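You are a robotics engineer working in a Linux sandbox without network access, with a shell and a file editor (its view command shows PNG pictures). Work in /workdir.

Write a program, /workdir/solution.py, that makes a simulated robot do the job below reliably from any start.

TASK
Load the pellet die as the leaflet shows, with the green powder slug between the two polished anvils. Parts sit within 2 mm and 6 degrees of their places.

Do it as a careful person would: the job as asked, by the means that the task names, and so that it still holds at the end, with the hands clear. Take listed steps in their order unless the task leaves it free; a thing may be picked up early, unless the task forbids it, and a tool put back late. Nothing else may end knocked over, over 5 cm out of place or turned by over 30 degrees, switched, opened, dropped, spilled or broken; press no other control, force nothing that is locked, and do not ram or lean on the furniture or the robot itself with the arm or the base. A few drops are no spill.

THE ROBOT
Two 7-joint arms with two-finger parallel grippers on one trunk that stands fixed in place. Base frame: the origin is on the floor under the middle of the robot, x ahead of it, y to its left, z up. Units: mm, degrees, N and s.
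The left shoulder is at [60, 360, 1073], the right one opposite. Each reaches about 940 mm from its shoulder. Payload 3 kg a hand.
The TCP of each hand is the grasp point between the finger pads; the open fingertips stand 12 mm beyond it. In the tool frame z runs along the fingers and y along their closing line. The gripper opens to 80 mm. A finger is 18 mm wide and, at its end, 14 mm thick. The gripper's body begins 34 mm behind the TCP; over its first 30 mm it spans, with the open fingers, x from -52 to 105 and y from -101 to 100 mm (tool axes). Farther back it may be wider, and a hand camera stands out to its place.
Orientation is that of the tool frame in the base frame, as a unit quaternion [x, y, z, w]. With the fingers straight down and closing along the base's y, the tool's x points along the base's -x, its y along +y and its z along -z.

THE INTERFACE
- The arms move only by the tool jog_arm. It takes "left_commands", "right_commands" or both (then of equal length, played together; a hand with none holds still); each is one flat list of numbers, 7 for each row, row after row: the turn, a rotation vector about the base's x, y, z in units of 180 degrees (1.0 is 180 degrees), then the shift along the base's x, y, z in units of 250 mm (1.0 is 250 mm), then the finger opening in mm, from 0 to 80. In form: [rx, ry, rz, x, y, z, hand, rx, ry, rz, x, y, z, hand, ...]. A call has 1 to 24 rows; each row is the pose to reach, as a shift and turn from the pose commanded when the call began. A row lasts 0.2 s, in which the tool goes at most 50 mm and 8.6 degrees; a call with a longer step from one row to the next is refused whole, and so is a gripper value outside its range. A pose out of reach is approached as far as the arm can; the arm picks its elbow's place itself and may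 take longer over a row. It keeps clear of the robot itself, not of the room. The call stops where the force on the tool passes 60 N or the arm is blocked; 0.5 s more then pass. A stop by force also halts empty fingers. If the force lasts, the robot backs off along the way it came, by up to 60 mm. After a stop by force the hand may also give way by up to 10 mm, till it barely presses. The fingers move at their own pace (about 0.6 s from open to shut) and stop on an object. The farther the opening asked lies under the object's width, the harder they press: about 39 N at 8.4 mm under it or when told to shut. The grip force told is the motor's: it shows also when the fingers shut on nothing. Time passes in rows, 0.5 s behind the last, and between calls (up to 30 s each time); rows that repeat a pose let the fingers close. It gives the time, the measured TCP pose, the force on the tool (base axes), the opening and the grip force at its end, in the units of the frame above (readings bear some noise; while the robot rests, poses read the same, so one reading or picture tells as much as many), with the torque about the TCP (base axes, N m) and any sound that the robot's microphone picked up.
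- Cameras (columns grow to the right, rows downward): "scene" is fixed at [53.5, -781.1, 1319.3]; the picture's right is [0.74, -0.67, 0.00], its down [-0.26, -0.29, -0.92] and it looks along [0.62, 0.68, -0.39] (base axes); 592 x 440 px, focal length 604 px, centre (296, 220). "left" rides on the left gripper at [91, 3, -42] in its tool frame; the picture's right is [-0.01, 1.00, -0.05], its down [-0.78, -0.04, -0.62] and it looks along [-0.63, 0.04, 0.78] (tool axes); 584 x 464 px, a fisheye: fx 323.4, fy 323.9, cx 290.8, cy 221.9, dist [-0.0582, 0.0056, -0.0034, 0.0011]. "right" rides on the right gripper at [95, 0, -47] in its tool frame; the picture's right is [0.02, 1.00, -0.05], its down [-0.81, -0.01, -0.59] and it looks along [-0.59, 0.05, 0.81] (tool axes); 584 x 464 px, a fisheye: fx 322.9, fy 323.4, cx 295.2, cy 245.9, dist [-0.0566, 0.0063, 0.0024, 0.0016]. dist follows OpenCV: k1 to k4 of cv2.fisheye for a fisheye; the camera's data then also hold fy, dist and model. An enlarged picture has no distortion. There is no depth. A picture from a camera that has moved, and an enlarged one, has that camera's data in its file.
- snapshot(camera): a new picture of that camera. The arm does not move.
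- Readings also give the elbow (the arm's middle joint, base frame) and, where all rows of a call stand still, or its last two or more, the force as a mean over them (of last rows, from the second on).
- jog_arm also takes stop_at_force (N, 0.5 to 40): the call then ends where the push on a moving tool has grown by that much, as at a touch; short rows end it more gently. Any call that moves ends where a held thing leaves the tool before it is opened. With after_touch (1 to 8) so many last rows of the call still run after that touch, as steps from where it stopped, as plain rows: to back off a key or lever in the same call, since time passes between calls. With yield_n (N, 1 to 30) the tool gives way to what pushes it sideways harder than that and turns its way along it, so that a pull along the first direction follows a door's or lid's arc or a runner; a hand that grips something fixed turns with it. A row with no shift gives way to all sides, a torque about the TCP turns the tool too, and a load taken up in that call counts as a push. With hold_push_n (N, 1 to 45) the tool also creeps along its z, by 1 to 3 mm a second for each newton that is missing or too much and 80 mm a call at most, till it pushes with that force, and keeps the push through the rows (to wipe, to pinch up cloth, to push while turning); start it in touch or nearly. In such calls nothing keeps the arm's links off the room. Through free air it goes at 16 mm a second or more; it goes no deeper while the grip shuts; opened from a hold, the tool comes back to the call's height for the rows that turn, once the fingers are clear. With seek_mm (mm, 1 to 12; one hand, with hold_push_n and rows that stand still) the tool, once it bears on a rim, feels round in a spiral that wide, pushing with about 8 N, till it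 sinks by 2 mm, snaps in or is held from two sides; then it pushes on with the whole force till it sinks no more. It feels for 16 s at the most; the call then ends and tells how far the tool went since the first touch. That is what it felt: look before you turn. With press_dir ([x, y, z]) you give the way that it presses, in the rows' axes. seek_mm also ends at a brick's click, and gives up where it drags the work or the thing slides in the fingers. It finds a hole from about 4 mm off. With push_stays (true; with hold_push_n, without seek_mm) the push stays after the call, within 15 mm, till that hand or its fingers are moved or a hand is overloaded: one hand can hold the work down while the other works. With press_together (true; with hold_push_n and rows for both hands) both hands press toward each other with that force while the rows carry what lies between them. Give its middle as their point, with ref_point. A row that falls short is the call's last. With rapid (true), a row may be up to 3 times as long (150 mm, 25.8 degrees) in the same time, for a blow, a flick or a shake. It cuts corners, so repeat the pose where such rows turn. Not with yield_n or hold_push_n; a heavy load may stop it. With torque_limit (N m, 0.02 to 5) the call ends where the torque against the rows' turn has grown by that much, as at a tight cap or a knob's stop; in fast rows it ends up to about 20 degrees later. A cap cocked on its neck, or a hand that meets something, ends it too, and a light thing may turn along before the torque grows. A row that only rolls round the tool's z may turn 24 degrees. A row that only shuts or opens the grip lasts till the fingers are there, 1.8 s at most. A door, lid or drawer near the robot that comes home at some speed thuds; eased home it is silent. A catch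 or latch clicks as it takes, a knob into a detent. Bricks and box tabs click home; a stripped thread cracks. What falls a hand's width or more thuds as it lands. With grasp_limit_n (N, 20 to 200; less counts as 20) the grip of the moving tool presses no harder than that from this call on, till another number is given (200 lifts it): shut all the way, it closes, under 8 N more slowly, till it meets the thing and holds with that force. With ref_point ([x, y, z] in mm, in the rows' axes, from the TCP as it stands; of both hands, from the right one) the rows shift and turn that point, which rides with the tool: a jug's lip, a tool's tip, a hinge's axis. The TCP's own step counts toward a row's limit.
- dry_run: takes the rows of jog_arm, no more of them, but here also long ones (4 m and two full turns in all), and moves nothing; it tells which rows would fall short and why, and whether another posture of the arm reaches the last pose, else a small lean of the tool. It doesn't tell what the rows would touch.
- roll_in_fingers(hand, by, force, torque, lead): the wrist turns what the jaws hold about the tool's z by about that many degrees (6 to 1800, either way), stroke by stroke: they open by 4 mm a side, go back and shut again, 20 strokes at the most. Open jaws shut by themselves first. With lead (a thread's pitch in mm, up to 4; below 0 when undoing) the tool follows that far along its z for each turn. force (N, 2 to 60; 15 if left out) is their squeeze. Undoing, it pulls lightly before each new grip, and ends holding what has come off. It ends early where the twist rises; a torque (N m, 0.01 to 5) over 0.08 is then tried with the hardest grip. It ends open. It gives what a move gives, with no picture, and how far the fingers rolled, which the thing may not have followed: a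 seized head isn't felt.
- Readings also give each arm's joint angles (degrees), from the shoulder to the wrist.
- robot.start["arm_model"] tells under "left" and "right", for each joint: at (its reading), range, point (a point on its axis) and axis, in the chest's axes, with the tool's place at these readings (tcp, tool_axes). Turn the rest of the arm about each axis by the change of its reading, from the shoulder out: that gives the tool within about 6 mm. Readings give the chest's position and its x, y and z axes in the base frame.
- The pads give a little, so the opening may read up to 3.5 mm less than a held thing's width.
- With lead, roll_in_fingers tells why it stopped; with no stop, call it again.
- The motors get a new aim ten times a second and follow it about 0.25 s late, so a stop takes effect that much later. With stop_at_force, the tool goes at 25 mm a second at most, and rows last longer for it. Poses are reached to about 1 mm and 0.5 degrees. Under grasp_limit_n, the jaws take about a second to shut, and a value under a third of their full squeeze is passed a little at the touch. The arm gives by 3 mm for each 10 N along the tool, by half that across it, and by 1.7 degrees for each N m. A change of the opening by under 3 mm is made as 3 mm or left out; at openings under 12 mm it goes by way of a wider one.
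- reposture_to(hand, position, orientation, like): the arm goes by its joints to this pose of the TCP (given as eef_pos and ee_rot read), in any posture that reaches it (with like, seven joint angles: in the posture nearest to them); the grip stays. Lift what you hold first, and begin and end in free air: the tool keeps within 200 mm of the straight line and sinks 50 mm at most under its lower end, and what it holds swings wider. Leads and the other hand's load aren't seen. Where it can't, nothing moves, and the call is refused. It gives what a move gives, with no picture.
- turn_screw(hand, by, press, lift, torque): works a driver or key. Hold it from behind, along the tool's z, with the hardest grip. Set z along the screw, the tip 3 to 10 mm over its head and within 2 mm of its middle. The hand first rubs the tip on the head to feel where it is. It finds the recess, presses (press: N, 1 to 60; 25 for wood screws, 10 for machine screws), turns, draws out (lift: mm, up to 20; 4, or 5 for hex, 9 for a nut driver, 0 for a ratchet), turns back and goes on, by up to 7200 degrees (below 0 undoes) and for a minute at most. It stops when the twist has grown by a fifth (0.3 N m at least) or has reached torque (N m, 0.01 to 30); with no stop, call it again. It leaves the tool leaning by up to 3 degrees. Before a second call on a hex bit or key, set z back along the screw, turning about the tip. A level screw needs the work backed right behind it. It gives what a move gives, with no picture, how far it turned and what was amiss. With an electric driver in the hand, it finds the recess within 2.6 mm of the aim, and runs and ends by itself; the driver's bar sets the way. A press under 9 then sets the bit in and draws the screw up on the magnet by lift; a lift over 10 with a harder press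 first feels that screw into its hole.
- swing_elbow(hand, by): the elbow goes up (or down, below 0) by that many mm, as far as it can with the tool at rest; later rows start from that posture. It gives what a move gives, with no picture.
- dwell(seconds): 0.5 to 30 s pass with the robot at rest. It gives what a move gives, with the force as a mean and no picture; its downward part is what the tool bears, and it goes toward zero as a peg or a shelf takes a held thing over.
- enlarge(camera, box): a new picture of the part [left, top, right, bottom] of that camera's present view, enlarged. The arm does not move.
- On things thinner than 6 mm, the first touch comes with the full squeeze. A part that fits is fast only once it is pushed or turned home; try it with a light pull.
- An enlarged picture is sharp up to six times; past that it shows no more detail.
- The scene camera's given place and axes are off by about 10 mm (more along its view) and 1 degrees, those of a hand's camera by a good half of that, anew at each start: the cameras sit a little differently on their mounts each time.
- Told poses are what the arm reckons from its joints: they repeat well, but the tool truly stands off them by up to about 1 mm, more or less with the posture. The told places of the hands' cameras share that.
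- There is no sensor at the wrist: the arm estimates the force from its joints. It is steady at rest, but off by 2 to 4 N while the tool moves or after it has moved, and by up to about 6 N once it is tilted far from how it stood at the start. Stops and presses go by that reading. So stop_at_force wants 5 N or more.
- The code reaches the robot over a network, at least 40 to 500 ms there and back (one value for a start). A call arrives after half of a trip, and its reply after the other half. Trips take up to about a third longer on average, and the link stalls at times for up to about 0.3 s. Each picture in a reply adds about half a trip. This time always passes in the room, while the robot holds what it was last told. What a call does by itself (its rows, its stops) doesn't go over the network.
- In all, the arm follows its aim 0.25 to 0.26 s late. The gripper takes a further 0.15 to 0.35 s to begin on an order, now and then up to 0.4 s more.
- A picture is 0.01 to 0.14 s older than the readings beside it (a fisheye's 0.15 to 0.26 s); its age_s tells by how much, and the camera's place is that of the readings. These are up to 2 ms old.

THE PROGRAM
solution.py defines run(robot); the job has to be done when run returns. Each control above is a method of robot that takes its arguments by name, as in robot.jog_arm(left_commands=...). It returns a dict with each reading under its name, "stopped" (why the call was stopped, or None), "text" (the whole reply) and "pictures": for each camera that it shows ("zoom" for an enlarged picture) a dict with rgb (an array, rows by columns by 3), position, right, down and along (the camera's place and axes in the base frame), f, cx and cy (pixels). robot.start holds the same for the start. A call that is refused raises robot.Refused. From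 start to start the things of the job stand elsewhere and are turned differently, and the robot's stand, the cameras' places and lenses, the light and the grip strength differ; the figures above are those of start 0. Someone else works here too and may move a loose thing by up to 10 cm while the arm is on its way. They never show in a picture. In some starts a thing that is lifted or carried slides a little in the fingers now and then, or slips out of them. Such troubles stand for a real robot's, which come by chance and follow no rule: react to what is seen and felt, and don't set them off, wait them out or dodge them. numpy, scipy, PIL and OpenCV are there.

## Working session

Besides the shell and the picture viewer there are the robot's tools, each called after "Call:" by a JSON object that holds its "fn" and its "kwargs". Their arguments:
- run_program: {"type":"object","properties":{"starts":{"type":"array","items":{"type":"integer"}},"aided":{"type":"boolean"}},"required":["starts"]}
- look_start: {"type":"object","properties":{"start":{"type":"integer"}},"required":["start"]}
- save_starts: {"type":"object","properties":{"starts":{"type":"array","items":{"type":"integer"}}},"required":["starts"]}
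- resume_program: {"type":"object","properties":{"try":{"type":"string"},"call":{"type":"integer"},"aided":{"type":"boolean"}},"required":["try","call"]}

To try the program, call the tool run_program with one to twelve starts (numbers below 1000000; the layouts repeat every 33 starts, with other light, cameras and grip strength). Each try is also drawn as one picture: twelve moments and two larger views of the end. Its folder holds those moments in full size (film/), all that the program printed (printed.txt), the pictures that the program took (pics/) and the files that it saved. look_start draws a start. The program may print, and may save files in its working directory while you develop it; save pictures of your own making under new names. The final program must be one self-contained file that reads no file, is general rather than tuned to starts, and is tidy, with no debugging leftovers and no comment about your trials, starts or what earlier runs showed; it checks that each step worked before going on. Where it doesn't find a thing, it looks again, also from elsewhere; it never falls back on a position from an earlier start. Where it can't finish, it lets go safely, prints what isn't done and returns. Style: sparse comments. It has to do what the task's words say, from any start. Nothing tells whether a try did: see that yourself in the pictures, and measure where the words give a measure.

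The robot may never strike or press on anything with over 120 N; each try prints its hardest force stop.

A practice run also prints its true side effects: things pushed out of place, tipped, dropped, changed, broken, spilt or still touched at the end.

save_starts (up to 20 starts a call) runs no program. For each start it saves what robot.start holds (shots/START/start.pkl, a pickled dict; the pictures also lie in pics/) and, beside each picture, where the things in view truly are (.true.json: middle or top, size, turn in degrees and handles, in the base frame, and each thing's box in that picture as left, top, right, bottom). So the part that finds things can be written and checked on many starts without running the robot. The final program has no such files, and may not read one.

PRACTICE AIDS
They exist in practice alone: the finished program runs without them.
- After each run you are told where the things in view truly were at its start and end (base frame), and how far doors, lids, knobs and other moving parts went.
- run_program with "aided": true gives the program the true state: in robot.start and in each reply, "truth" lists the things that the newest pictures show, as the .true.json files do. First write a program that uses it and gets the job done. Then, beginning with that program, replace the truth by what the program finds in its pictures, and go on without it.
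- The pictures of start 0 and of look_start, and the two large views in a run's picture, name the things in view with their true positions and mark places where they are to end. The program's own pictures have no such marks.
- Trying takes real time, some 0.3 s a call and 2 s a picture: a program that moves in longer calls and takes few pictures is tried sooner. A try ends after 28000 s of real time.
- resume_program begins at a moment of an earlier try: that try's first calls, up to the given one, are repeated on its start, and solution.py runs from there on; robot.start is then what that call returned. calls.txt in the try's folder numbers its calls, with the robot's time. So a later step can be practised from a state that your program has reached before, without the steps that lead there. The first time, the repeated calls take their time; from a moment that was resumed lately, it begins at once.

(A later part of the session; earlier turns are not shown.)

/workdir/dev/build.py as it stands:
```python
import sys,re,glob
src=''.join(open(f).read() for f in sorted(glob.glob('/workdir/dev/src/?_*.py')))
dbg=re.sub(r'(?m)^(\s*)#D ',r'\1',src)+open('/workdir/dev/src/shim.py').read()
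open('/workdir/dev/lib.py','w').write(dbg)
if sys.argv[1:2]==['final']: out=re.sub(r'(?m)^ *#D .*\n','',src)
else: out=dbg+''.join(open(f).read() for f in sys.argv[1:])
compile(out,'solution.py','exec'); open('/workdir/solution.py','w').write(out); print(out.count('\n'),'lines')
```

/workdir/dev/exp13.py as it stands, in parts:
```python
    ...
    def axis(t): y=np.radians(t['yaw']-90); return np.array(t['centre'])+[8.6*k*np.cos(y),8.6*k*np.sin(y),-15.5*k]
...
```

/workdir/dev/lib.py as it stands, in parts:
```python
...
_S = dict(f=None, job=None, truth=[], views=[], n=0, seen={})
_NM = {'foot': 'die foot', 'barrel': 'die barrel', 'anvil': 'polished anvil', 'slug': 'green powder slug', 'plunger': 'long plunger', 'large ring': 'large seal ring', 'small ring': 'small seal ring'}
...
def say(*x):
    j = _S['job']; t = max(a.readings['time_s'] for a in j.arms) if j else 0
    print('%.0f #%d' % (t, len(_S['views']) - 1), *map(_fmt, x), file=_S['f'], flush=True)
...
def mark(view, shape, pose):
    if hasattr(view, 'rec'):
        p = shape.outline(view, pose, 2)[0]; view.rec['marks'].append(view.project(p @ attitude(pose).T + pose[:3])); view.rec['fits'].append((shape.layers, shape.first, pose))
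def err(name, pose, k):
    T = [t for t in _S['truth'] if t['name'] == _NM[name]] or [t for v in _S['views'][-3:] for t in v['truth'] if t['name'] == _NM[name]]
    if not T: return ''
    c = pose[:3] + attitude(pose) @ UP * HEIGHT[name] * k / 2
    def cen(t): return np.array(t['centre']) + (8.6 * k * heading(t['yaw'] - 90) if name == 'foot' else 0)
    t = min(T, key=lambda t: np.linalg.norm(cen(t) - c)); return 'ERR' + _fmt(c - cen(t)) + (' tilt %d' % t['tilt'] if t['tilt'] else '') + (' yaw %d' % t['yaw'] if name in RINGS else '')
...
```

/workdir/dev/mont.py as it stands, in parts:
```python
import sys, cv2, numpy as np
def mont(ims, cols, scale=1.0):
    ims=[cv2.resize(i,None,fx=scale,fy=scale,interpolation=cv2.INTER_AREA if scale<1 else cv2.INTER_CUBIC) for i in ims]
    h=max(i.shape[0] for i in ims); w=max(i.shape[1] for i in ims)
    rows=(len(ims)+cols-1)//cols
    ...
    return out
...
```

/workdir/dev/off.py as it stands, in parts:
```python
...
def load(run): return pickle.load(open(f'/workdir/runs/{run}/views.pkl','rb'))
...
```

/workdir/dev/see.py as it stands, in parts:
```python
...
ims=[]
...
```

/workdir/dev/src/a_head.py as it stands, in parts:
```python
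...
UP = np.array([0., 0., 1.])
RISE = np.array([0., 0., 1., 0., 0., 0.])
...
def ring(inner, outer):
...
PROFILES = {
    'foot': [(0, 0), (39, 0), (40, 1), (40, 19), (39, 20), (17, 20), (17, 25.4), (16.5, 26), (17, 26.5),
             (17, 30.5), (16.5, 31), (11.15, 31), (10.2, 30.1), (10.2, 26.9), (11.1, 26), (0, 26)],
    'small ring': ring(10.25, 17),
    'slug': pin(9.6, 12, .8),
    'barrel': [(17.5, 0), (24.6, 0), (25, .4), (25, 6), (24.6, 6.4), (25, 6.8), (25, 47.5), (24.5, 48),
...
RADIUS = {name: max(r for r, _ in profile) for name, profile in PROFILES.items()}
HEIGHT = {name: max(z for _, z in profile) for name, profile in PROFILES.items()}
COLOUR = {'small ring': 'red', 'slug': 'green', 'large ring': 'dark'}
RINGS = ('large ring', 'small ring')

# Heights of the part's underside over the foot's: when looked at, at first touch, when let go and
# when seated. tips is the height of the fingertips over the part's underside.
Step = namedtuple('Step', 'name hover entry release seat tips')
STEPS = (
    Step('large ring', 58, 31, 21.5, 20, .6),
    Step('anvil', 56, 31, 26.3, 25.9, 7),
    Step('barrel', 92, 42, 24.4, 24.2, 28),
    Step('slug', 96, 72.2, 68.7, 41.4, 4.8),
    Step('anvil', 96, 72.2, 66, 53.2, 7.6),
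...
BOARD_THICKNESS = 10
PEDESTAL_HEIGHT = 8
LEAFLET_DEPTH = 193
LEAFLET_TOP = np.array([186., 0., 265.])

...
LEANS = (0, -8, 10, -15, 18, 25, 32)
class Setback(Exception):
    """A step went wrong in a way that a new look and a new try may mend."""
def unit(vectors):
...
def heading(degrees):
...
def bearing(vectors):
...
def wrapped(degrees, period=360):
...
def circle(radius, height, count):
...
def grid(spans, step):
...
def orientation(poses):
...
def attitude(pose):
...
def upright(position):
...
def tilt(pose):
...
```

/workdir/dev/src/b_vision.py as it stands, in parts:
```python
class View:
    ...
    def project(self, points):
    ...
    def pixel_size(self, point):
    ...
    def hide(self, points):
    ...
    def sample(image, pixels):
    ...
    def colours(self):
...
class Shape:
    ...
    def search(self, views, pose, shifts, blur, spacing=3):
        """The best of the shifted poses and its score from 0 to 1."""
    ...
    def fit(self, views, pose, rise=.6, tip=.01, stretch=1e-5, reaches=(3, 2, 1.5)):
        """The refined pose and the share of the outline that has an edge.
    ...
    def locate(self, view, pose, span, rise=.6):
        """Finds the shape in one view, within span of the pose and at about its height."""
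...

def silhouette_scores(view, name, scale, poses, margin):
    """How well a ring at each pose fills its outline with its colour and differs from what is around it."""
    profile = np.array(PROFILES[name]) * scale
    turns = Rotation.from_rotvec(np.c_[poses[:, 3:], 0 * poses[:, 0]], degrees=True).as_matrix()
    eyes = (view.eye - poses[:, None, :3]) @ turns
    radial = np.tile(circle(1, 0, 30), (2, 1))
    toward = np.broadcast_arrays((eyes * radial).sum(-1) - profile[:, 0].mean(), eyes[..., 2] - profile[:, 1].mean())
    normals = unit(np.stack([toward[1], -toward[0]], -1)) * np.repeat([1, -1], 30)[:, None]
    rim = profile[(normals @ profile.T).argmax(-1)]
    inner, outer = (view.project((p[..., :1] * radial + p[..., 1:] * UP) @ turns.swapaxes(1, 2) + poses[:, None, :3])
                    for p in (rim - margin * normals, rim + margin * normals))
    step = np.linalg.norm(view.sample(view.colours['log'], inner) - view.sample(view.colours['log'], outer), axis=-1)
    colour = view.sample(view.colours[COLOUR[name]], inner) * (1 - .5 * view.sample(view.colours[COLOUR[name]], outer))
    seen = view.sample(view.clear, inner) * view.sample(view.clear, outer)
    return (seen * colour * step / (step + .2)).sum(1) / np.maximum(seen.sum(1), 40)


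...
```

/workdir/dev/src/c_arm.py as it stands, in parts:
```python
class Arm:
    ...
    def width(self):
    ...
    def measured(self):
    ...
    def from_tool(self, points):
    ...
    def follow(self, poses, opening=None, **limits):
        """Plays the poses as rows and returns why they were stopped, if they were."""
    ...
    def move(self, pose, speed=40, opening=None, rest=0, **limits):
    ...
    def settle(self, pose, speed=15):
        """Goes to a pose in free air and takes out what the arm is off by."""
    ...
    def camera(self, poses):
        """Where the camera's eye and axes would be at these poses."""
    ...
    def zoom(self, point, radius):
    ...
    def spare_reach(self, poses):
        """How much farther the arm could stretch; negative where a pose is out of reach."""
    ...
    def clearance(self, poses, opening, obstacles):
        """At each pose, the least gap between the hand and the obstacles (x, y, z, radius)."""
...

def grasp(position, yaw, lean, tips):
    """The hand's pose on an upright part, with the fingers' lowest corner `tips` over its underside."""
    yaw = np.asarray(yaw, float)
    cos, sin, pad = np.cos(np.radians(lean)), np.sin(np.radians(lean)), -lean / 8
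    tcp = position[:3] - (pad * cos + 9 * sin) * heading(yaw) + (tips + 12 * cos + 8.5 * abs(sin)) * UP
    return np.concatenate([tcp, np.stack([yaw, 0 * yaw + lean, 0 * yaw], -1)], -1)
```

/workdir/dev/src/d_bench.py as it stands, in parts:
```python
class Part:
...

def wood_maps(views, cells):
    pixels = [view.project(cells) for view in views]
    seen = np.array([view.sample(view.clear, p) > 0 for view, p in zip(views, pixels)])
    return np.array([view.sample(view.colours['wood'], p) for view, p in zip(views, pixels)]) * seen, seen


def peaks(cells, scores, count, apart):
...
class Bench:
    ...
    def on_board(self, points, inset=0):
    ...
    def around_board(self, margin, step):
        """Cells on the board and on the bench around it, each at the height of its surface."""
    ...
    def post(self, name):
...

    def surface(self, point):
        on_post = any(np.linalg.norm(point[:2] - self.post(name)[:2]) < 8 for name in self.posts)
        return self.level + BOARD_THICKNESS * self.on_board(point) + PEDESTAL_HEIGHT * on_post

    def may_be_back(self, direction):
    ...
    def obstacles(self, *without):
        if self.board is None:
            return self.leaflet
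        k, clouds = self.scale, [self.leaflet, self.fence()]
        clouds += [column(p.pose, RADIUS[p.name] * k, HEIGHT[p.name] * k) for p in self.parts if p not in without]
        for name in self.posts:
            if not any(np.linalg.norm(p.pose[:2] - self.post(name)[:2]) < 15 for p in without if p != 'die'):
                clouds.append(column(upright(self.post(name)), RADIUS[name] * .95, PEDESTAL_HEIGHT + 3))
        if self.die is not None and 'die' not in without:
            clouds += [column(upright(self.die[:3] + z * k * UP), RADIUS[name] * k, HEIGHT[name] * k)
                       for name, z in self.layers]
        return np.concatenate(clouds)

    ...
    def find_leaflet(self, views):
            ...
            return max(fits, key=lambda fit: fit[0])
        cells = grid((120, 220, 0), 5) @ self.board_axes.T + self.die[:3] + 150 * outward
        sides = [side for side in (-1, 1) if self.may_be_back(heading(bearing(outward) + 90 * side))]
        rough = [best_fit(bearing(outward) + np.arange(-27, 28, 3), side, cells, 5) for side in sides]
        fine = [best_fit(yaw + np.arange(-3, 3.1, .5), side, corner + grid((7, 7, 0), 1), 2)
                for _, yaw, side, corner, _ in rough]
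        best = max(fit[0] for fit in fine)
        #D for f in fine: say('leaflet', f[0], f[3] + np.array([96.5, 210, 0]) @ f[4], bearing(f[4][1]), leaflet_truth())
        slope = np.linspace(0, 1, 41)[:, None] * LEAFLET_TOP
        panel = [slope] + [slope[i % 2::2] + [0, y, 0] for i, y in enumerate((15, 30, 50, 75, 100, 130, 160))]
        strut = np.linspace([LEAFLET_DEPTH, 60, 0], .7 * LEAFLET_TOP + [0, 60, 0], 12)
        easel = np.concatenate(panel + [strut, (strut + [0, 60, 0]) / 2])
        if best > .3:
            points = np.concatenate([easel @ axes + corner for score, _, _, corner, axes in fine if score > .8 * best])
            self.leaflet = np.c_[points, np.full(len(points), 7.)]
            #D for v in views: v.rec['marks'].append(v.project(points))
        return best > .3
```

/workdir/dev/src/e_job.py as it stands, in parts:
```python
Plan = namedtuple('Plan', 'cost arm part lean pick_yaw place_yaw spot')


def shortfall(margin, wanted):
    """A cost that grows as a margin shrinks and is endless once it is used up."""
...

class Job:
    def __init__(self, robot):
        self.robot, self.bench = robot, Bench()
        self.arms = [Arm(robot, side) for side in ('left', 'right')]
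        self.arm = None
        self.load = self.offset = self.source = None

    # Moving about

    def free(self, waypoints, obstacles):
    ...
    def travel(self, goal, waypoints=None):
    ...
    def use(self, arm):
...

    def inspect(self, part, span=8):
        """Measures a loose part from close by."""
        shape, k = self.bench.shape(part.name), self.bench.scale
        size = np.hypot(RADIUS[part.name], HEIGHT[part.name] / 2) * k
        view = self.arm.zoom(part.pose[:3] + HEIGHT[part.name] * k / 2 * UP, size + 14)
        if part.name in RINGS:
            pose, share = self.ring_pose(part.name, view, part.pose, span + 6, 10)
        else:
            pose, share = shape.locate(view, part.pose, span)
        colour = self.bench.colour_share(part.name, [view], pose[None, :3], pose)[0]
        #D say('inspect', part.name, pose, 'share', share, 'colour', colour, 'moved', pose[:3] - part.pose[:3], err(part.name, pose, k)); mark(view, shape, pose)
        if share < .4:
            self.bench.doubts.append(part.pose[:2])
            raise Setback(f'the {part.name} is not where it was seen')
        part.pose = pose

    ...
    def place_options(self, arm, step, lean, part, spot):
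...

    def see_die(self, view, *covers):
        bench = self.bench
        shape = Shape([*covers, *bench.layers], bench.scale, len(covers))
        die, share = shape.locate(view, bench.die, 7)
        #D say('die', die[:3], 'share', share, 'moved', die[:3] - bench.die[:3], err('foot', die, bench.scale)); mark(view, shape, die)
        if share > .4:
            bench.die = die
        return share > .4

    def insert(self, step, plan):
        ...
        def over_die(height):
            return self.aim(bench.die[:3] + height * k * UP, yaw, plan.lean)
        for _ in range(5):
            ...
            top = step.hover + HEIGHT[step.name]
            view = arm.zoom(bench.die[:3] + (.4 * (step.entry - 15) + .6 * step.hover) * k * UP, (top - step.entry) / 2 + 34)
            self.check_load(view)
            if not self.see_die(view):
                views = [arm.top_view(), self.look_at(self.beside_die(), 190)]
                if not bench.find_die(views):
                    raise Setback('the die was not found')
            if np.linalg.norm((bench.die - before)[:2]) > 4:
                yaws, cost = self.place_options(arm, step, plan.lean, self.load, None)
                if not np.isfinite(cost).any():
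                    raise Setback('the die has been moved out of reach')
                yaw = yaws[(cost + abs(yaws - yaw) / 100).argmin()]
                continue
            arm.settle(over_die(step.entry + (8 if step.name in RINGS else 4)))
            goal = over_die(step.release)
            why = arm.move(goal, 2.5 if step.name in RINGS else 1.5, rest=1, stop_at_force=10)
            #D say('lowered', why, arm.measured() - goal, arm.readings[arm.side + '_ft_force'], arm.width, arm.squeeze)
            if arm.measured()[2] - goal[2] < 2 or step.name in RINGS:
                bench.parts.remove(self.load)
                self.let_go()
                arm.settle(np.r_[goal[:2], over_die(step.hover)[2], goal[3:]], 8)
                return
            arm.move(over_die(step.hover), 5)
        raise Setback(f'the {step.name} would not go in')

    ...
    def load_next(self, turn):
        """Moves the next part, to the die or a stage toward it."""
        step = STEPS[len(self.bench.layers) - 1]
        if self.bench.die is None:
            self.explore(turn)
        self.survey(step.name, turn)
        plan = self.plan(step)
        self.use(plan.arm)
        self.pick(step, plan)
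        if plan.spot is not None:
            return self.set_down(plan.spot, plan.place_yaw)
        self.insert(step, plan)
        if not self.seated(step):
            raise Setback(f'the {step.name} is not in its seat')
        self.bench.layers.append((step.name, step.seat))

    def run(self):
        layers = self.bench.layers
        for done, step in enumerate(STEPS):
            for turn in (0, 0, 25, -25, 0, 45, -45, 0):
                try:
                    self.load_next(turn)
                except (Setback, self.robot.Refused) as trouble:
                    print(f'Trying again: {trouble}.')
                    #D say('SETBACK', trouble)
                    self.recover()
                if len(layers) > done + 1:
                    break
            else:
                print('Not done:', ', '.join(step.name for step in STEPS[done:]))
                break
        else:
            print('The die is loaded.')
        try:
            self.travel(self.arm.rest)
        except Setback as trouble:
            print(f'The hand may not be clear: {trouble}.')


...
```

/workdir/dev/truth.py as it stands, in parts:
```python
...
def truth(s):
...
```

View /workdir/dev/m1.png

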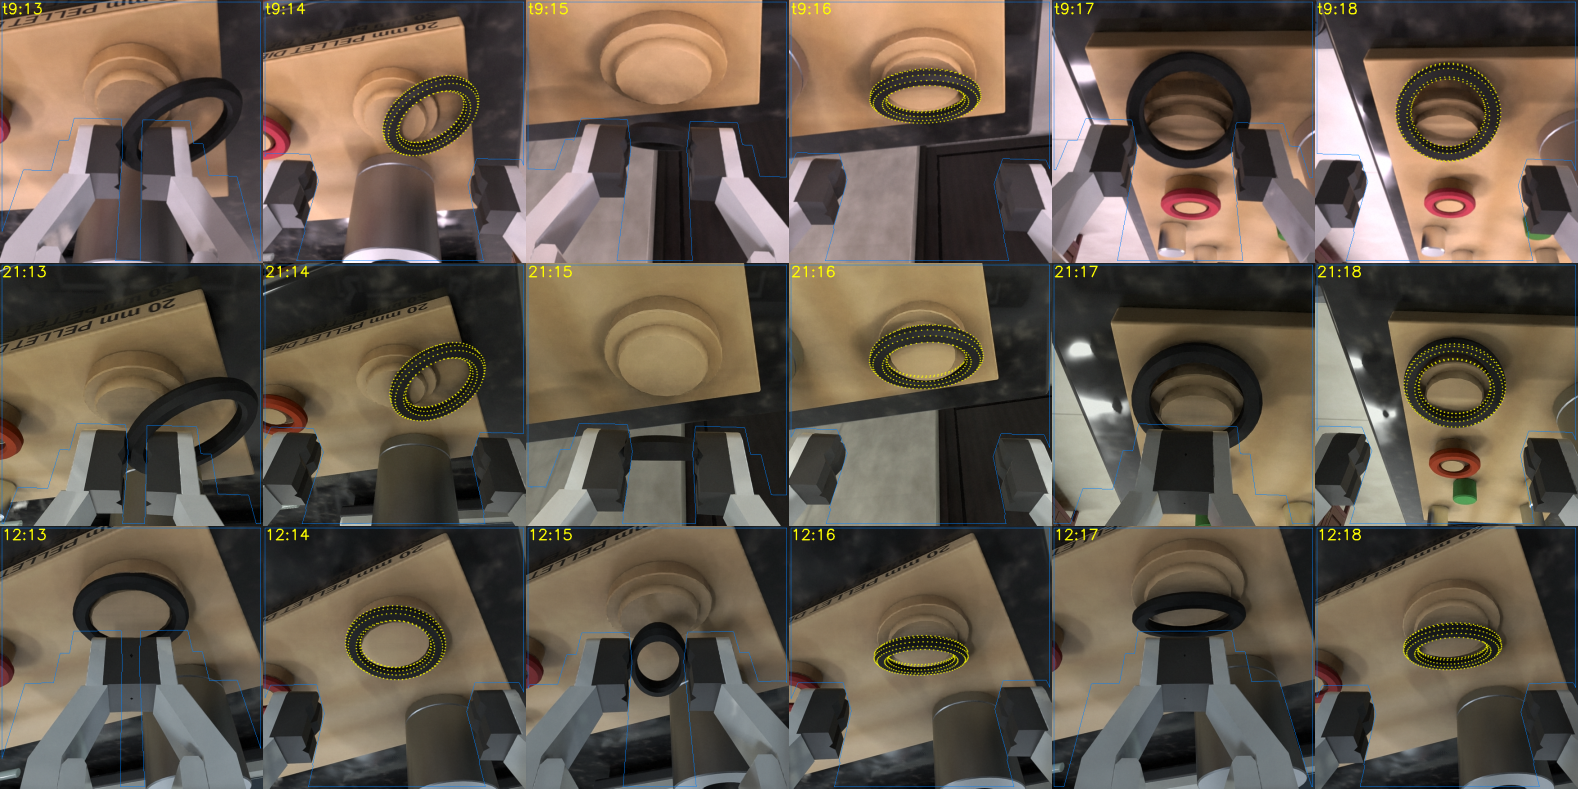

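```bash
cd /workdir && cp -r dev/src dev/src_v1 && python3 - <<'E'
p='dev/src/a_head.py'; s=open(p).read()
s=s.replace("Step('large ring', 58, 31, 21.5, 20, .6),","Step('large ring', 58, 31, 28.8, 20, 1.6),")
s=s.replace("""RINGS = ('large ring', 'small ring')
""","""RINGS = ('large ring', 'small ring')
RING_WALL = 6.75
""")
s=s.replace("PEDESTAL_HEIGHT = 8\n","PEDESTAL_HEIGHT = 8\nPOST_HEIGHT = 12\n")
s+='''def downhill(pose):
    return unit(np.array([pose[4], -pose[3], 0.]))


'''
open(p,'w').write(s)

p='dev/src/c_arm.py'; s=open(p).read()
a=s.index("def grasp(")
s=s[:a]+'''class Grip(namedtuple('Grip', 'lean tips width aside')):
    """A way to hold a part: the fingers' lowest corner is `tips` over its underside, `aside` of its axis."""

    def pose(self, part_pose, yaw):
        yaw = np.asarray(yaw, float)
        cos, sin = np.cos(np.radians(self.lean)), np.sin(np.radians(self.lean))
        pad = np.clip(-self.lean / (8 if self.tips > 3 else 3), -5, 5)
        held = part_pose[:3] + (self.aside * heading(yaw - 90) + 2.5 * UP) @ attitude(part_pose).T
        tcp = held - (pad * cos + 9 * sin) * heading(yaw) + (self.tips - 2.5 + 12 * cos + 8.5 * abs(sin)) * UP
        return np.concatenate([tcp, np.stack([yaw, 0 * yaw + self.lean, 0 * yaw], -1)], -1)


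'''
open(p,'w').write(s)

p='dev/src/d_bench.py'; s=open(p).read()
s=s.replace("""    def surface(self, point):
        on_post = any(np.linalg.norm(point[:2] - self.post(name)[:2]) < 8 for name in self.posts)
        return self.level + BOARD_THICKNESS * self.on_board(point) + PEDESTAL_HEIGHT * on_post
""","""    def on_post(self, point):
        return any(np.linalg.norm(point[:2] - self.post(name)[:2]) < RADIUS[name] for name in self.posts)

    def surface(self, point):
        return self.level + BOARD_THICKNESS * self.on_board(point) + PEDESTAL_HEIGHT * self.on_post(point)

    def free_spots(self, name):
        radius = RADIUS[name] * self.scale
        cells = self.around_board(-radius - 5, 4)
        room = np.linalg.norm(cells[:, None, :2] - self.obstacles()[:, :2], axis=-1).min(1) - radius
        roomy = room >= min(7, room.max())
        return [upright(cell) for cell in np.unique(peaks(cells[roomy], room[roomy], 8, 25), axis=0)]
""")
s=s.replace("PEDESTAL_HEIGHT + 3))","POST_HEIGHT - 1))")
s=s.replace("""            if not any(np.linalg.norm(p.pose[:2] - self.post(name)[:2]) < 15 for p in without if p != 'die'):""","""            if not any(p != 'die' and p.name == name and self.on_post(p.pose) for p in without):""")
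open(p,'w').write(s)

p='dev/src/e_job.py'; s=open(p).read()
s=s.replace("'cost arm part lean pick_yaw place_yaw spot'","'cost arm part grip pick_yaw place_yaw spot'")
s=s.replace("self.load = self.offset = self.source = None","self.load = self.held_by = self.offset = self.source = None")
a=s.index("    def inspect("); b=s.index("    def see_die(")
s=s[:a]+'''    def inspect(self, part):
        """Measures a loose part from close by."""
        shape, k = self.bench.shape(part.name), self.bench.scale
        size = np.hypot(RADIUS[part.name], HEIGHT[part.name] / 2) * k
        view = self.arm.zoom(part.pose[:3] + HEIGHT[part.name] * k / 2 * UP, size + 16)
        if part.name in RINGS:
            pose, share = shape.locate_ring(view, part.pose, 16, 10)
        else:
            pose, share = shape.locate(view, part.pose, 8)
        #D say('inspect', part.name, pose, 'share', share, 'moved', pose[:3] - part.pose[:3], err(part.name, pose, k)); mark(view, shape, pose)
        if share < .55:
            self.bench.doubts.append(part.pose[:2])
            self.bench.parts.remove(part)
            raise Setback(f'the {part.name} is not where it was seen')
        part.pose = pose

    def footing(self, name, pose):
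        """The point of a part that is aimed: its underside, or for a ring where that would be if level."""
        return pose[:3] + (attitude(pose) @ UP - UP) * HEIGHT[name] * self.bench.scale / 2 * (name in RINGS)

    def check_load(self, view=None):
        """Measures where the carried part sits in the fingers, hides it in the view and returns its tilt."""
        arm, name, k = self.arm, self.load.name, self.bench.scale
        shape, pose = self.bench.shape(name), upright(arm.from_tool(self.offset))
        if view is None:
            view = arm.zoom(pose[:3] + HEIGHT[name] * k / 2 * UP, np.hypot(RADIUS[name], HEIGHT[name] / 2) * k + 14)
        held = arm.squeeze > 4 and arm.width > self.held_by.width - 3.5
        if name in RINGS:
            found, share = shape.locate_ring(view, pose, 8, 10)
            if not self.held_by.aside:
                held = share > .6 and np.linalg.norm(self.footing(name, found) - pose[:3]) < 4.5
        else:
            slides = grid((4, 0, 8), 2 * view.pixel_size(pose)) @ orientation(arm.pose * [0, 0, 0, 1, 0, 0]).T - 5 * UP
            found, share = shape.fit([view], pose, 1, .5)
            if share < .7:
                other = shape.fit([view], shape.search([view], pose, slides, 1.5)[0], 1, 1)
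                found, share = max((found, share), other, key=lambda fit: fit[1])
        #D say('load', name, 'share', share, held, 'moved', found - pose, arm.width, arm.squeeze, err(name, found, k)); mark(view, shape, found)
        if not held:
            self.bench.parts.remove(self.load)
            self.load = None
            raise Setback(f'the {name} slipped out of the fingers')
        if share > .55:
            hand = arm.measured()
            self.offset = (self.footing(name, found) - hand[:3]) @ orientation(hand)
            pose = found
        rims = [circle(RADIUS[name] * k + .5, z * k, 24) for z in (0, HEIGHT[name])]
        view.hide(np.concatenate(rims) @ attitude(pose).T + pose[:3])
        return tilt(pose)

    # Planning

    def grips(self, step):
        """The large ring is taken by its wall, so that it stays round; all else across its width."""
        k = self.bench.scale
        if step.name == 'large ring':
            aside = (RADIUS[step.name] - RING_WALL / 2 - .5) * k
            return [Grip(lean, step.tips * k, RING_WALL * k, side * aside) for lean in LEANS for side in (-1, 1)]
        return [Grip(lean, step.tips * k, 2 * RADIUS[step.name] * k, 0) for lean in LEANS]

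    def headroom(self, step):
        return (HEIGHT[step.name] - step.tips) * self.bench.scale + 22

    def options(self, arm, step, grip, part, place):
        """For each yaw, the cost of working on the part at this place, or at the die if there is none."""
        bench, k = self.bench, self.bench.scale
        if place is None:
            place, rises, obstacles = bench.die, np.linspace(step.release, step.hover, 3) * k, bench.obstacles(part, 'die')
        else:
            rises, obstacles = np.array([0, self.headroom(step)]), bench.obstacles(part)
        yaws = bearing(place[:3] - arm.shoulder) + arm.twists
        poses = grip.pose(place, yaws) + rises[:, None, None] * RISE
        cost = 2 * shortfall(arm.spare_reach(poses).min(0) - 6, 25)
        if np.isfinite(cost).any():
            obstacles = obstacles[np.linalg.norm(obstacles[:, :2] - place[:2], axis=1) < 300]
            gaps = arm.clearance(poses.reshape(-1, 6), grip.width + 10, obstacles)
            cost += 6 * shortfall(gaps.reshape(len(rises), -1).min(0), 10)
            target = place[:3] + (rises[0] + HEIGHT[step.name] * k / 2) * UP
            sight = unit(arm.camera(poses[-1])[0] - target)
            ahead = np.maximum((obstacles[:, :3] - target) @ sight.T, 0)
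            aside = np.linalg.norm(obstacles[:, None, :3] - target - ahead[..., None] * sight, axis=-1)
            cost += 3 * shortfall(aside.min(0, initial=99) + .1, RADIUS[step.name] + 3)
        return yaws, cost

    def plans(self, step, part, source, spot=None):
        """Ways of carrying a part from the source to the die, or to a spot on the board."""
        for arm, grip in itertools.product(self.arms, self.grips(step)):
            pick_yaws, pick = self.options(arm, step, grip, part, source)
            slope = heading(pick_yaws - 90) @ downhill(source)
            if grip.aside and tilt(source) > 8:
                pick += 3 * shortfall(-np.sign(grip.aside) * slope - .8, .2)
            elif not grip.aside:
                pick += tilt(source) * slope ** 2
            if not np.isfinite(pick).any():
                continue
            pick += abs(pick_yaws - arm.pose[3]) / 600
            place_yaws, place = self.options(arm, step, grip, part, spot)
            cost = pick[:, None] + place + abs(pick_yaws[:, None] - place_yaws) / 250 + .7 * (arm is not self.arm)
            cost += (grip.lean / (10 if grip.lean < 0 else 14)) ** 2 * (3 if step.name in RINGS else 1)
            i, j = np.unravel_index(cost.argmin(), cost.shape)
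            yield Plan(cost[i, j], arm, part, grip, pick_yaws[i], place_yaws[j], spot)

    def plan(self, step):
        """The best way to the die; if that is poor, to a free spot from which there is a better one."""
        parts = [part for part in self.bench.parts if part.name == step.name]
        best = cheapest(plan for part in parts if tilt(part.pose) < 8 for plan in self.plans(step, part, part.pose))
        if best.cost > DETOUR_COST:
            for part, spot in itertools.product(parts, self.bench.free_spots(step.name)):
                first = cheapest(self.plans(step, part, part.pose, spot))
                total = DETOUR_COST + first.cost + cheapest(self.plans(step, part, spot)).cost
                best = cheapest([best, first._replace(cost=total)])
        if not np.isfinite(best.cost):
            raise Setback(f'the {step.name} is out of reach')
        #D say('PLAN', step.name, best.cost, best.arm.side, best.part.pose, 'lean', best.grip.lean, 'yaws', best.pick_yaw, best.place_yaw, best.grip.aside, best.spot)
        return best

    # Handling

    def descend(self, pose):
        self.arm.settle(np.r_[pose[:2], self.arm.pose[2] - 12, pose[3:]])
        if self.arm.move(pose, 4, rest=1, stop_at_force=9) and self.arm.pose[2] - pose[2] > 1.5:
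            raise Setback('the hand met something on its way down')

    def approach(self, step, part, grip, yaw):
        """Hovers over a part, measures it and returns the pose in which to hold it."""
        seen_at = part.pose
        self.arm.opening = round(grip.width + 10)
        self.travel(grip.pose(part.pose, yaw) + self.headroom(step) * RISE)
        self.inspect(part)
        if np.linalg.norm((part.pose - seen_at)[:2]) > 5 or tilt(part.pose - seen_at) > 8:
            raise Setback(f'the {part.name} lies otherwise than it seemed')
        return grip.pose(part.pose, yaw)

    def take(self, part, grip, hold):
        self.load, self.held_by, self.source = part, grip, hold
        hand = self.arm.measured()
        self.offset = (self.footing(part.name, part.pose) - hand[:3]) @ orientation(hand)
        self.offset[1] = -grip.aside

    def pick(self, step, plan):
        arm, part, grip = self.arm, plan.part, plan.grip
        hold = self.approach(step, part, grip, plan.pick_yaw)
        if part.name == 'small ring':
            return self.lift_lightly(step, plan)
        self.descend(hold)
        arm.grip(0 if grip.aside else grip.width - (5 if part.name == 'slug' else 7))
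        #D say('gripped', arm.width, arm.squeeze, grip.width)
        if arm.squeeze < 6 or not -3.5 < arm.width - grip.width < 3:
            raise Setback(f'the {part.name} is not between the fingers')
        self.take(part, grip, hold)
        arm.move(hold + 18 * RISE, 5, rest=1)
        self.check_load()

    def lift_lightly(self, step, plan):
        """No finger fits into the small ring and a squeeze flattens it, so it is held by a mere touch.

        The jaws move in whole millimetres; the rest is tuned by trying other diameters of the ring.
        """
        arm, part, grip = self.arm, plan.part, plan.grip
        opening = .975 * grip.width
        for attempt in range(40):
            hold = grip.pose(part.pose, plan.pick_yaw + wrapped(attempt * 9.9, 26))
            if self.free([hold], self.bench.obstacles(part)) < 0:
                continue
            if arm.pose[2] > hold[2] + 15:
                self.descend(hold)
            arm.move(hold, rest=1)
            arm.grip(opening)
            #D say('  touch', attempt, hold[3] - plan.pick_yaw, arm.opening, arm.width, arm.squeeze)
            if .3 < arm.squeeze < 2:
                self.take(part, grip, hold)
                arm.move(hold + 8 * RISE, 1)
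                #D say('  in air', arm.width, arm.squeeze)
                if arm.squeeze < 1.4:
                    return self.check_load()
                self.load = None
                arm.move(hold + RISE, 2, stop_at_force=8)
            else:
                opening += -.3 if arm.squeeze < 1 else .3 * (arm.squeeze < 20)
            arm.grip(grip.width + 8)
        raise Setback(f'the {part.name} could not be lifted')

    def rocking(self, grip, part, yaw, side):
        """Hand poses that tilt a ring about the rim of its pedestal and slide it down that slope."""
        hold = grip.pose(upright(self.footing(part.name, part.pose)), yaw)
        pivot = part.pose[:3] + side * .38 * grip.width * orientation(hold)[:, 1]
        poses = hold + side * np.r_[1:14, [13] * 4][:, None] * [0, 0, 0, 0, 0, 1]
        slides = np.r_[[0] * 13, 3, 6, 9, 12][:, None] * [0, side, 0]
        arms = (hold[:3] - pivot) @ orientation(hold) + slides
        poses[:, :3] = pivot + (orientation(poses) @ arms[..., None])[..., 0]
        return poses

    def tip_ring(self, step, part):
        """Tips the large ring on its post, so that one side of its wall stands free."""
        bench, choices = self.bench, []
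        grip = Grip(0, 1, 2 * RADIUS[part.name] * bench.scale, 0)
        inward = unit(bench.board - part.pose[:3]) + tilt(part.pose) / 12 * downhill(part.pose)
        for arm, side in itertools.product(self.arms, (-1, 1)):
            yaws, cost = self.options(arm, step, grip, part, part.pose)
            ends = np.array([self.rocking(grip, part, yaw, side)[-1] for yaw in yaws])
            cost += 6 * shortfall(arm.clearance(ends, grip.width + 8, bench.obstacles(part)), 10)
            cost += shortfall(arm.spare_reach(ends), 25) - 3 * side * heading(yaws - 90) @ inward
            choices.append((cost.min() + .7 * (arm is not self.arm), arm, yaws[cost.argmin()], side))
        cost, arm, yaw, side = min(choices, key=lambda choice: choice[0])
        #D say('TIP', cost, arm.side, yaw, side)
        if not np.isfinite(cost):
            raise Setback(f'the {part.name} is out of reach')
        self.use(arm)
        hold = self.approach(step, part, grip, yaw)
        self.descend(hold)
        arm.grip(grip.width - 5)
        arm.follow(self.rocking(grip, part, yaw, side))
        #D say('tipped', arm.width, arm.squeeze, arm.readings[arm.side + '_ft_force'])
        arm.grip(grip.width + 8)
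        arm.move(arm.pose + 16 * RISE, 5)
        part.pose = upright(part.pose[:3] + 12 * side * heading(yaw - 90))
        arm.settle(grip.pose(part.pose, yaw) + 35 * RISE)
        self.inspect(part)

    def aim(self, position, yaw):
        """The hand's pose that brings the load's underside to the position."""
        pose = np.array([0, 0, 0, yaw, self.held_by.lean, 0.])
        pose[:3] = position[:3] - orientation(pose) @ self.offset
        return pose

    def let_go(self):
        self.arm.grip(self.held_by.width + 9)
        self.load = None

    def set_down(self, spot, yaw):
        arm, part = self.arm, self.load
        self.travel(self.aim(spot[:3] + 24 * UP, yaw))
        self.check_load()
        rest = self.held_by.pose(upright(spot), yaw) if self.held_by.aside else self.aim(spot, yaw)
        arm.move(rest, 2, rest=1, stop_at_force=8)
        part.pose = upright(spot)
        self.let_go()
        arm.move(rest + 45 * RISE, 10)

'''+s[b:]
s=s.replace("return self.aim(bench.die[:3] + height * k * UP, yaw, plan.lean)","return self.aim(bench.die[:3] + height * k * UP, yaw)")
s=s.replace("self.place_options(arm, step, plan.lean, self.load, None)","self.options(arm, step, plan.grip, self.load, None)")
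s=s.replace("2.5 if step.name in RINGS else 1.5","2.5 if step.name == 'small ring' else 1.5")
s=s.replace("< 2 or step.name in RINGS:","< 2 or step.name == 'small ring':")
s=s.replace("""        plan = self.plan(step)
        self.use(plan.arm)""","""        for part in self.bench.parts:
            if part.name == 'large ring' and self.bench.on_post(part.pose) and tilt(part.pose) < 12:
                self.tip_ring(step, part)
                if tilt(part.pose) < 12:
                    return
        plan = self.plan(step)
        self.use(plan.arm)""")
s=s.replace("""class Job:""",'''def cheapest(plans):
    return min(plans, key=lambda plan: plan.cost, default=Plan(np.inf, *[None] * 6))


class Job:''')
s=s.replace("for turn in (0, 0, 25, -25, 0, 45, -45, 0):","for turn in (0, 0, 0, 25, -25, 0, 45, -45) * 2:")
s=s.replace("place_yaw spot')\n","place_yaw spot')\nDETOUR_COST = 5\n")
open(p,'w').write(s)

p='dev/src/b_vision.py'; s=open(p).read()
a=s.index("\ndef silhouette_scores")
s=s[:a]+'''    def silhouette_scores(self, view, poses, margin):
        """How well a ring at each pose has its colour inside its outline and another one outside."""
        name = self.layers[-1][0]
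        profile = np.array(PROFILES[name]) * self.scale
        turns = Rotation.from_rotvec(np.c_[poses[:, 3:], 0 * poses[:, 0]], degrees=True).as_matrix()
        eyes = (view.eye - poses[:, None, :3]) @ turns
        radial = np.tile(circle(1, 0, 30), (2, 1))
        toward = np.stack(np.broadcast_arrays((eyes * radial).sum(-1), eyes[..., 2]), -1) - profile.mean(0)
        normals = unit(toward[..., ::-1]) * np.repeat([[1, -1], [-1, 1]], 30, 0)
        rim = profile[(normals @ profile.T).argmax(-1)] + margin * np.array([-normals, normals])
        points = (rim[..., :1] * radial + rim[..., 1:] * UP) @ turns.swapaxes(1, 2) + poses[:, None, :3]
        pixels = view.project(points)
        shades = view.sample(view.colours['log'], pixels)
        step = np.linalg.norm(shades[0] - shades[1], axis=-1)
        inside, outside = view.sample(view.colours[COLOUR[name]], pixels)
        seen = view.sample(view.clear, pixels).all(0)
        return (seen * inside * (1 - outside / 2) * step / (step + .2)).sum(1) / np.maximum(seen.sum(1), 40)

    def locate_ring(self, view, pose, span, rise):
        """Finds a ring that may lie or hang askew, by breeding the best of many guesses."""
        chance, basis, ray = np.random.default_rng(0), np.eye(5), pose[:3] - view.eye
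        basis[2, :3] = ray / ray[2]
        bounds = np.array([span, span, rise, 36, 36])
        offsets = chance.uniform(-1, 1, (8000, 5)) * bounds
        for margin in (3, 3, 2.5, 2, 1.6, 1.3, 1, .8, .6, .5, .4, .3, .3):
            scores = self.silhouette_scores(view, upright(pose) + offsets @ basis, margin)
            best = offsets[np.argsort(scores - .001 * tilt(offsets.T))[-40:]]
            mixes = best[chance.integers(40, size=(3, 500))]
            jitter = chance.normal(0, .15 * margin, (500, 5)) * [1, 1, 2, 4, 4]
            offsets = np.clip(mixes[0] + .5 * (mixes[1] - mixes[2]) + jitter, -bounds, bounds)
        return self.fit([view], upright(pose) + best[-10:].mean(0) @ basis, 3, 10, reaches=(2.5, 2))


'''
open(p,'w').write(s)
E
python3 dev/build.py; cat > dev/plan_t.py <<'E'
from off import *
from truth import truth
import io
lib._S['f']=io.StringIO()
class R: pass
def mkjob(s):
    r=R(); r.start=pickle.load(open(f'/workdir/shots/{s}/start.pkl','rb')); j=Job(r); j.arm=j.arms[0]; b=j.bench; T=truth(s); N={v:k for k,v in lib._NM.items()}
    g=lambda n:[t for t in T if t['name']==n]
    if not g('die parts board') or not g('die leaflet') or sum(t['name'] in N for t in T)<8: return None
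    f=g('die foot')[0]; k=b.scale=f['size'][0]/80; b.level=f['centre'][2]-15.5*k
    b.die=upright(np.r_[f['centre'][:2],b.level]+8.6*k*heading(f['yaw']-90)); t=g('die parts board')[0]
    b.board=np.r_[t['centre'][:2],b.level+10]; b.board_axes=np.stack([heading(t['yaw']),heading(t['yaw']+90),UP],1); b.board_size=np.array(t['size'][:2])
    for t in T:
        n=N.get(t['name'])
        if n and n!='foot':
            p=upright(np.array(t['centre'],float))
            if n in RINGS: b.posts[n]=(p[:3]-b.board)@b.board_axes*[1,1,0]
            p[2]=b.surface(p); b.parts.append(Part(n,p))
    t=g('die leaflet')[0]; axes=np.stack([heading(t['yaw']+90),heading(t['yaw']),UP]); corner=np.r_[t['centre'][:2],b.level]-np.array([96.5,210,0])@axes
    pts=easel()@axes+corner; b.leaflet=np.c_[pts,np.full(len(pts),7.)]
    return j
if __name__=='__main__':
  for s in map(int,sys.argv[1:]) if sys.argv[1:] else range(33):
    j=mkjob(s)
    if not j: continue
    b=j.bench; o=''; t=time.time()
    for st in STEPS:
        for i in range(3):
            if st.name=='large ring' and i==0:
                p=[p for p in b.parts if p.name==st.name][0]; d=unit((b.board-p.pose[:3])*[1,1,0]); p.pose=np.r_[p.pose[:3]+14*d,-20*d[1],20*d[0]]
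            try: p=j.plan(st)
            except Setback: o+=' %s/INF'%st.name[:2]; b.parts.remove([p for p in b.parts if p.name==st.name][0]); break
            j.arm=p.arm; o+=' %s/%s%d/%.0f%s'%(st.name[:2],p.arm.side[0],p.grip.lean,p.cost,'>' if p.spot is not None else '')
            if p.spot is None: b.parts.remove(p.part); break
            p.part.pose=p.spot
        b.layers.append((st.name,st.seat))
    print(s,o,'%.0fs'%(time.time()-t),flush=True)
E
python3 - <<'E'
p='/workdir/dev/src/d_bench.py'; s=open(p).read()
a=s.index("        slope = np.linspace(0, 1, 41)"); b=s.index("        if best > .3:")
s=s[:a]+s[b:]
s=s.replace("[easel @ axes","[easel() @ axes")
s=s.replace("def wood_maps(",'''def easel():
    """Points of the leaflet's easel from a front corner: x toward its back, y along it."""
    slope = np.linspace(0, 1, 41)[:, None] * LEAFLET_TOP
    panel = [slope[i % 2::2] + [0, y, 0] for i, y in enumerate((15, 30, 50, 75, 100, 130, 160))]
    strut = np.linspace([LEAFLET_DEPTH, 60, 0], .7 * LEAFLET_TOP + [0, 60, 0], 12)
    return np.concatenate([slope, *panel, strut, (strut + [0, 60, 0]) / 2])


def wood_maps(''')
open(p,'w').write(s)
E
python3 dev/build.py; cd dev; timeout 560 python3 plan_t.py
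```

```text
1370 lines
1374 lines
0  la/l0/5> la/l0/0 an/l0/0 ba/l0/0 sl/l0/0 an/l0/0 pl/l0/0 sm/l0/0 3s
1  la/l0/6> la/r0/1 an/r-8/1 ba/l18/3 sl/r0/1 an/r-8/2 pl/r0/0 sm/r0/0 3s
2  la/l0/7> la/r0/1 an/r0/1 ba/l0/6> ba/r0/1 sl/r0/1 an/r-8/2 pl/r0/1 sm/r0/1 4s
4  la/l0/6> la/r0/1 an/r0/0 ba/l10/2 sl/r-8/3 an/r0/0 pl/r0/0 sm/r0/0 4s
6  la/l0/9> la/r0/3 an/r0/0 ba/l18/3 sl/r0/1 an/l18/3 pl/l18/2 sm/l18/5 3s
7  la/l0/5> la/l0/0 an/l0/0 ba/l0/1 sl/l0/0 an/l-8/2 pl/l-8/1 sm/l0/1 2s
8  la/l0/6> la/l0/1 an/l0/1 ba/l-8/1 sl/l-8/1 an/l-8/1 pl/l-8/1 sm/l0/2 2s
9  la/l0/6> la/l0/0 an/l0/0 ba/l0/0 sl/l0/0 an/l0/0 pl/l0/0 sm/l0/1 3s
10  la/l0/6> la/l0/0 an/l0/0 ba/l0/0 sl/l0/0 an/l10/1 pl/l0/0 sm/l0/0 2s
11  la/l0/6> la/l0/0 an/l0/0 ba/l0/0 sl/l0/0 an/l-8/1 pl/l0/0 sm/l0/0 2s
12  la/l0/7> la/r0/2 an/r-8/1 ba/l-8/2 sl/l-8/1 an/l-8/1 pl/l-8/1 sm/l-8/3 3s
13  la/l0/10> la/r0/3 an/r25/9 ba/l0/13> ba/r-15/8 sl/r-15/5 an/r-15/4 pl/r-15/3 sm/r-15/9 8s
14  la/l-8/23> la/r18/11 an/r-8/1 ba/l0/6> ba/r0/1 sl/l32/7 an/r-8/2 pl/r-8/1 sm/r-8/3 4s
15  la/l0/9> la/r-8/3 an/r18/3 ba/l0/7> ba/r-8/2 sl/r-8/1 an/r-8/1 pl/r-8/1 sm/r0/0 5s
16  la/l0/6> la/r0/1 an/r0/0 ba/r-15/4 sl/r0/2 an/r0/0 pl/r0/0 sm/r0/0 3s
17  la/l0/9> la/l0/1 an/l0/0 ba/l0/0 sl/l0/0 an/l0/0 pl/l0/0 sm/l0/0 2s
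18  la/l0/7> la/r0/1 an/r0/0 ba/r25/5 sl/r0/3 an/r0/0 pl/r0/0 sm/r0/0 4s
19  la/l0/5> la/l0/0 an/l-8/1 ba/l-8/1 sl/l-8/1 an/l-8/1 pl/l-8/1 sm/l-8/2 2s
20  la/l0/6> la/r0/1 an/r0/0 ba/l0/6> ba/r0/1 sl/r0/0 an/r-8/2 pl/r-8/1 sm/r0/0 5s
21  la/l-8/9> la/l0/2 an/l0/0 ba/l0/0 sl/l0/0 an/l-8/3 pl/l0/0 sm/l0/0 2s
23  la/l0/11> la/r10/5 an/r-8/1 ba/l25/5 sl/r-8/1 an/l25/4 pl/l25/4 sm/r18/8 4s
25  la/l0/7> la/r0/2 an/r0/0 ba/l25/5 sl/l25/4 an/r0/1 pl/r18/2 sm/r0/1 3s
26  la/l0/8> la/l10/2 an/l10/1 ba/l18/2 sl/l10/2 an/l10/2 pl/l18/3 sm/l10/3 2s
27  la/l0/6> la/l0/1 an/l-8/1 ba/l-8/1 sl/l-8/1 an/l-8/1 pl/l18/2 sm/l10/2 3s
29  la/l0/8> la/l0/1 an/l0/0 ba/l0/0 sl/l0/0 an/r10/9 pl/r0/0 sm/l0/1 4s
30  la/l0/6> la/l0/0 an/l0/0 ba/l-8/1 sl/l0/1 an/l25/4 pl/l-8/1 sm/l0/1 3s
31  la/l0/5> la/l0/0 an/l0/0 ba/l0/0 sl/l-8/2 an/l0/0 pl/l-8/1 sm/l0/0 2s
32  la/l0/13> la/r-15/8 an/l18/4 ba/l25/4 sl/r-8/2 an/l18/4 pl/l25/4 sm/l0/8> sm/r10/3 5s
```

```bash
cd /workdir && python3 dev/see.py 3 0.9 026_start13:4,6,8
```

```text
3
```

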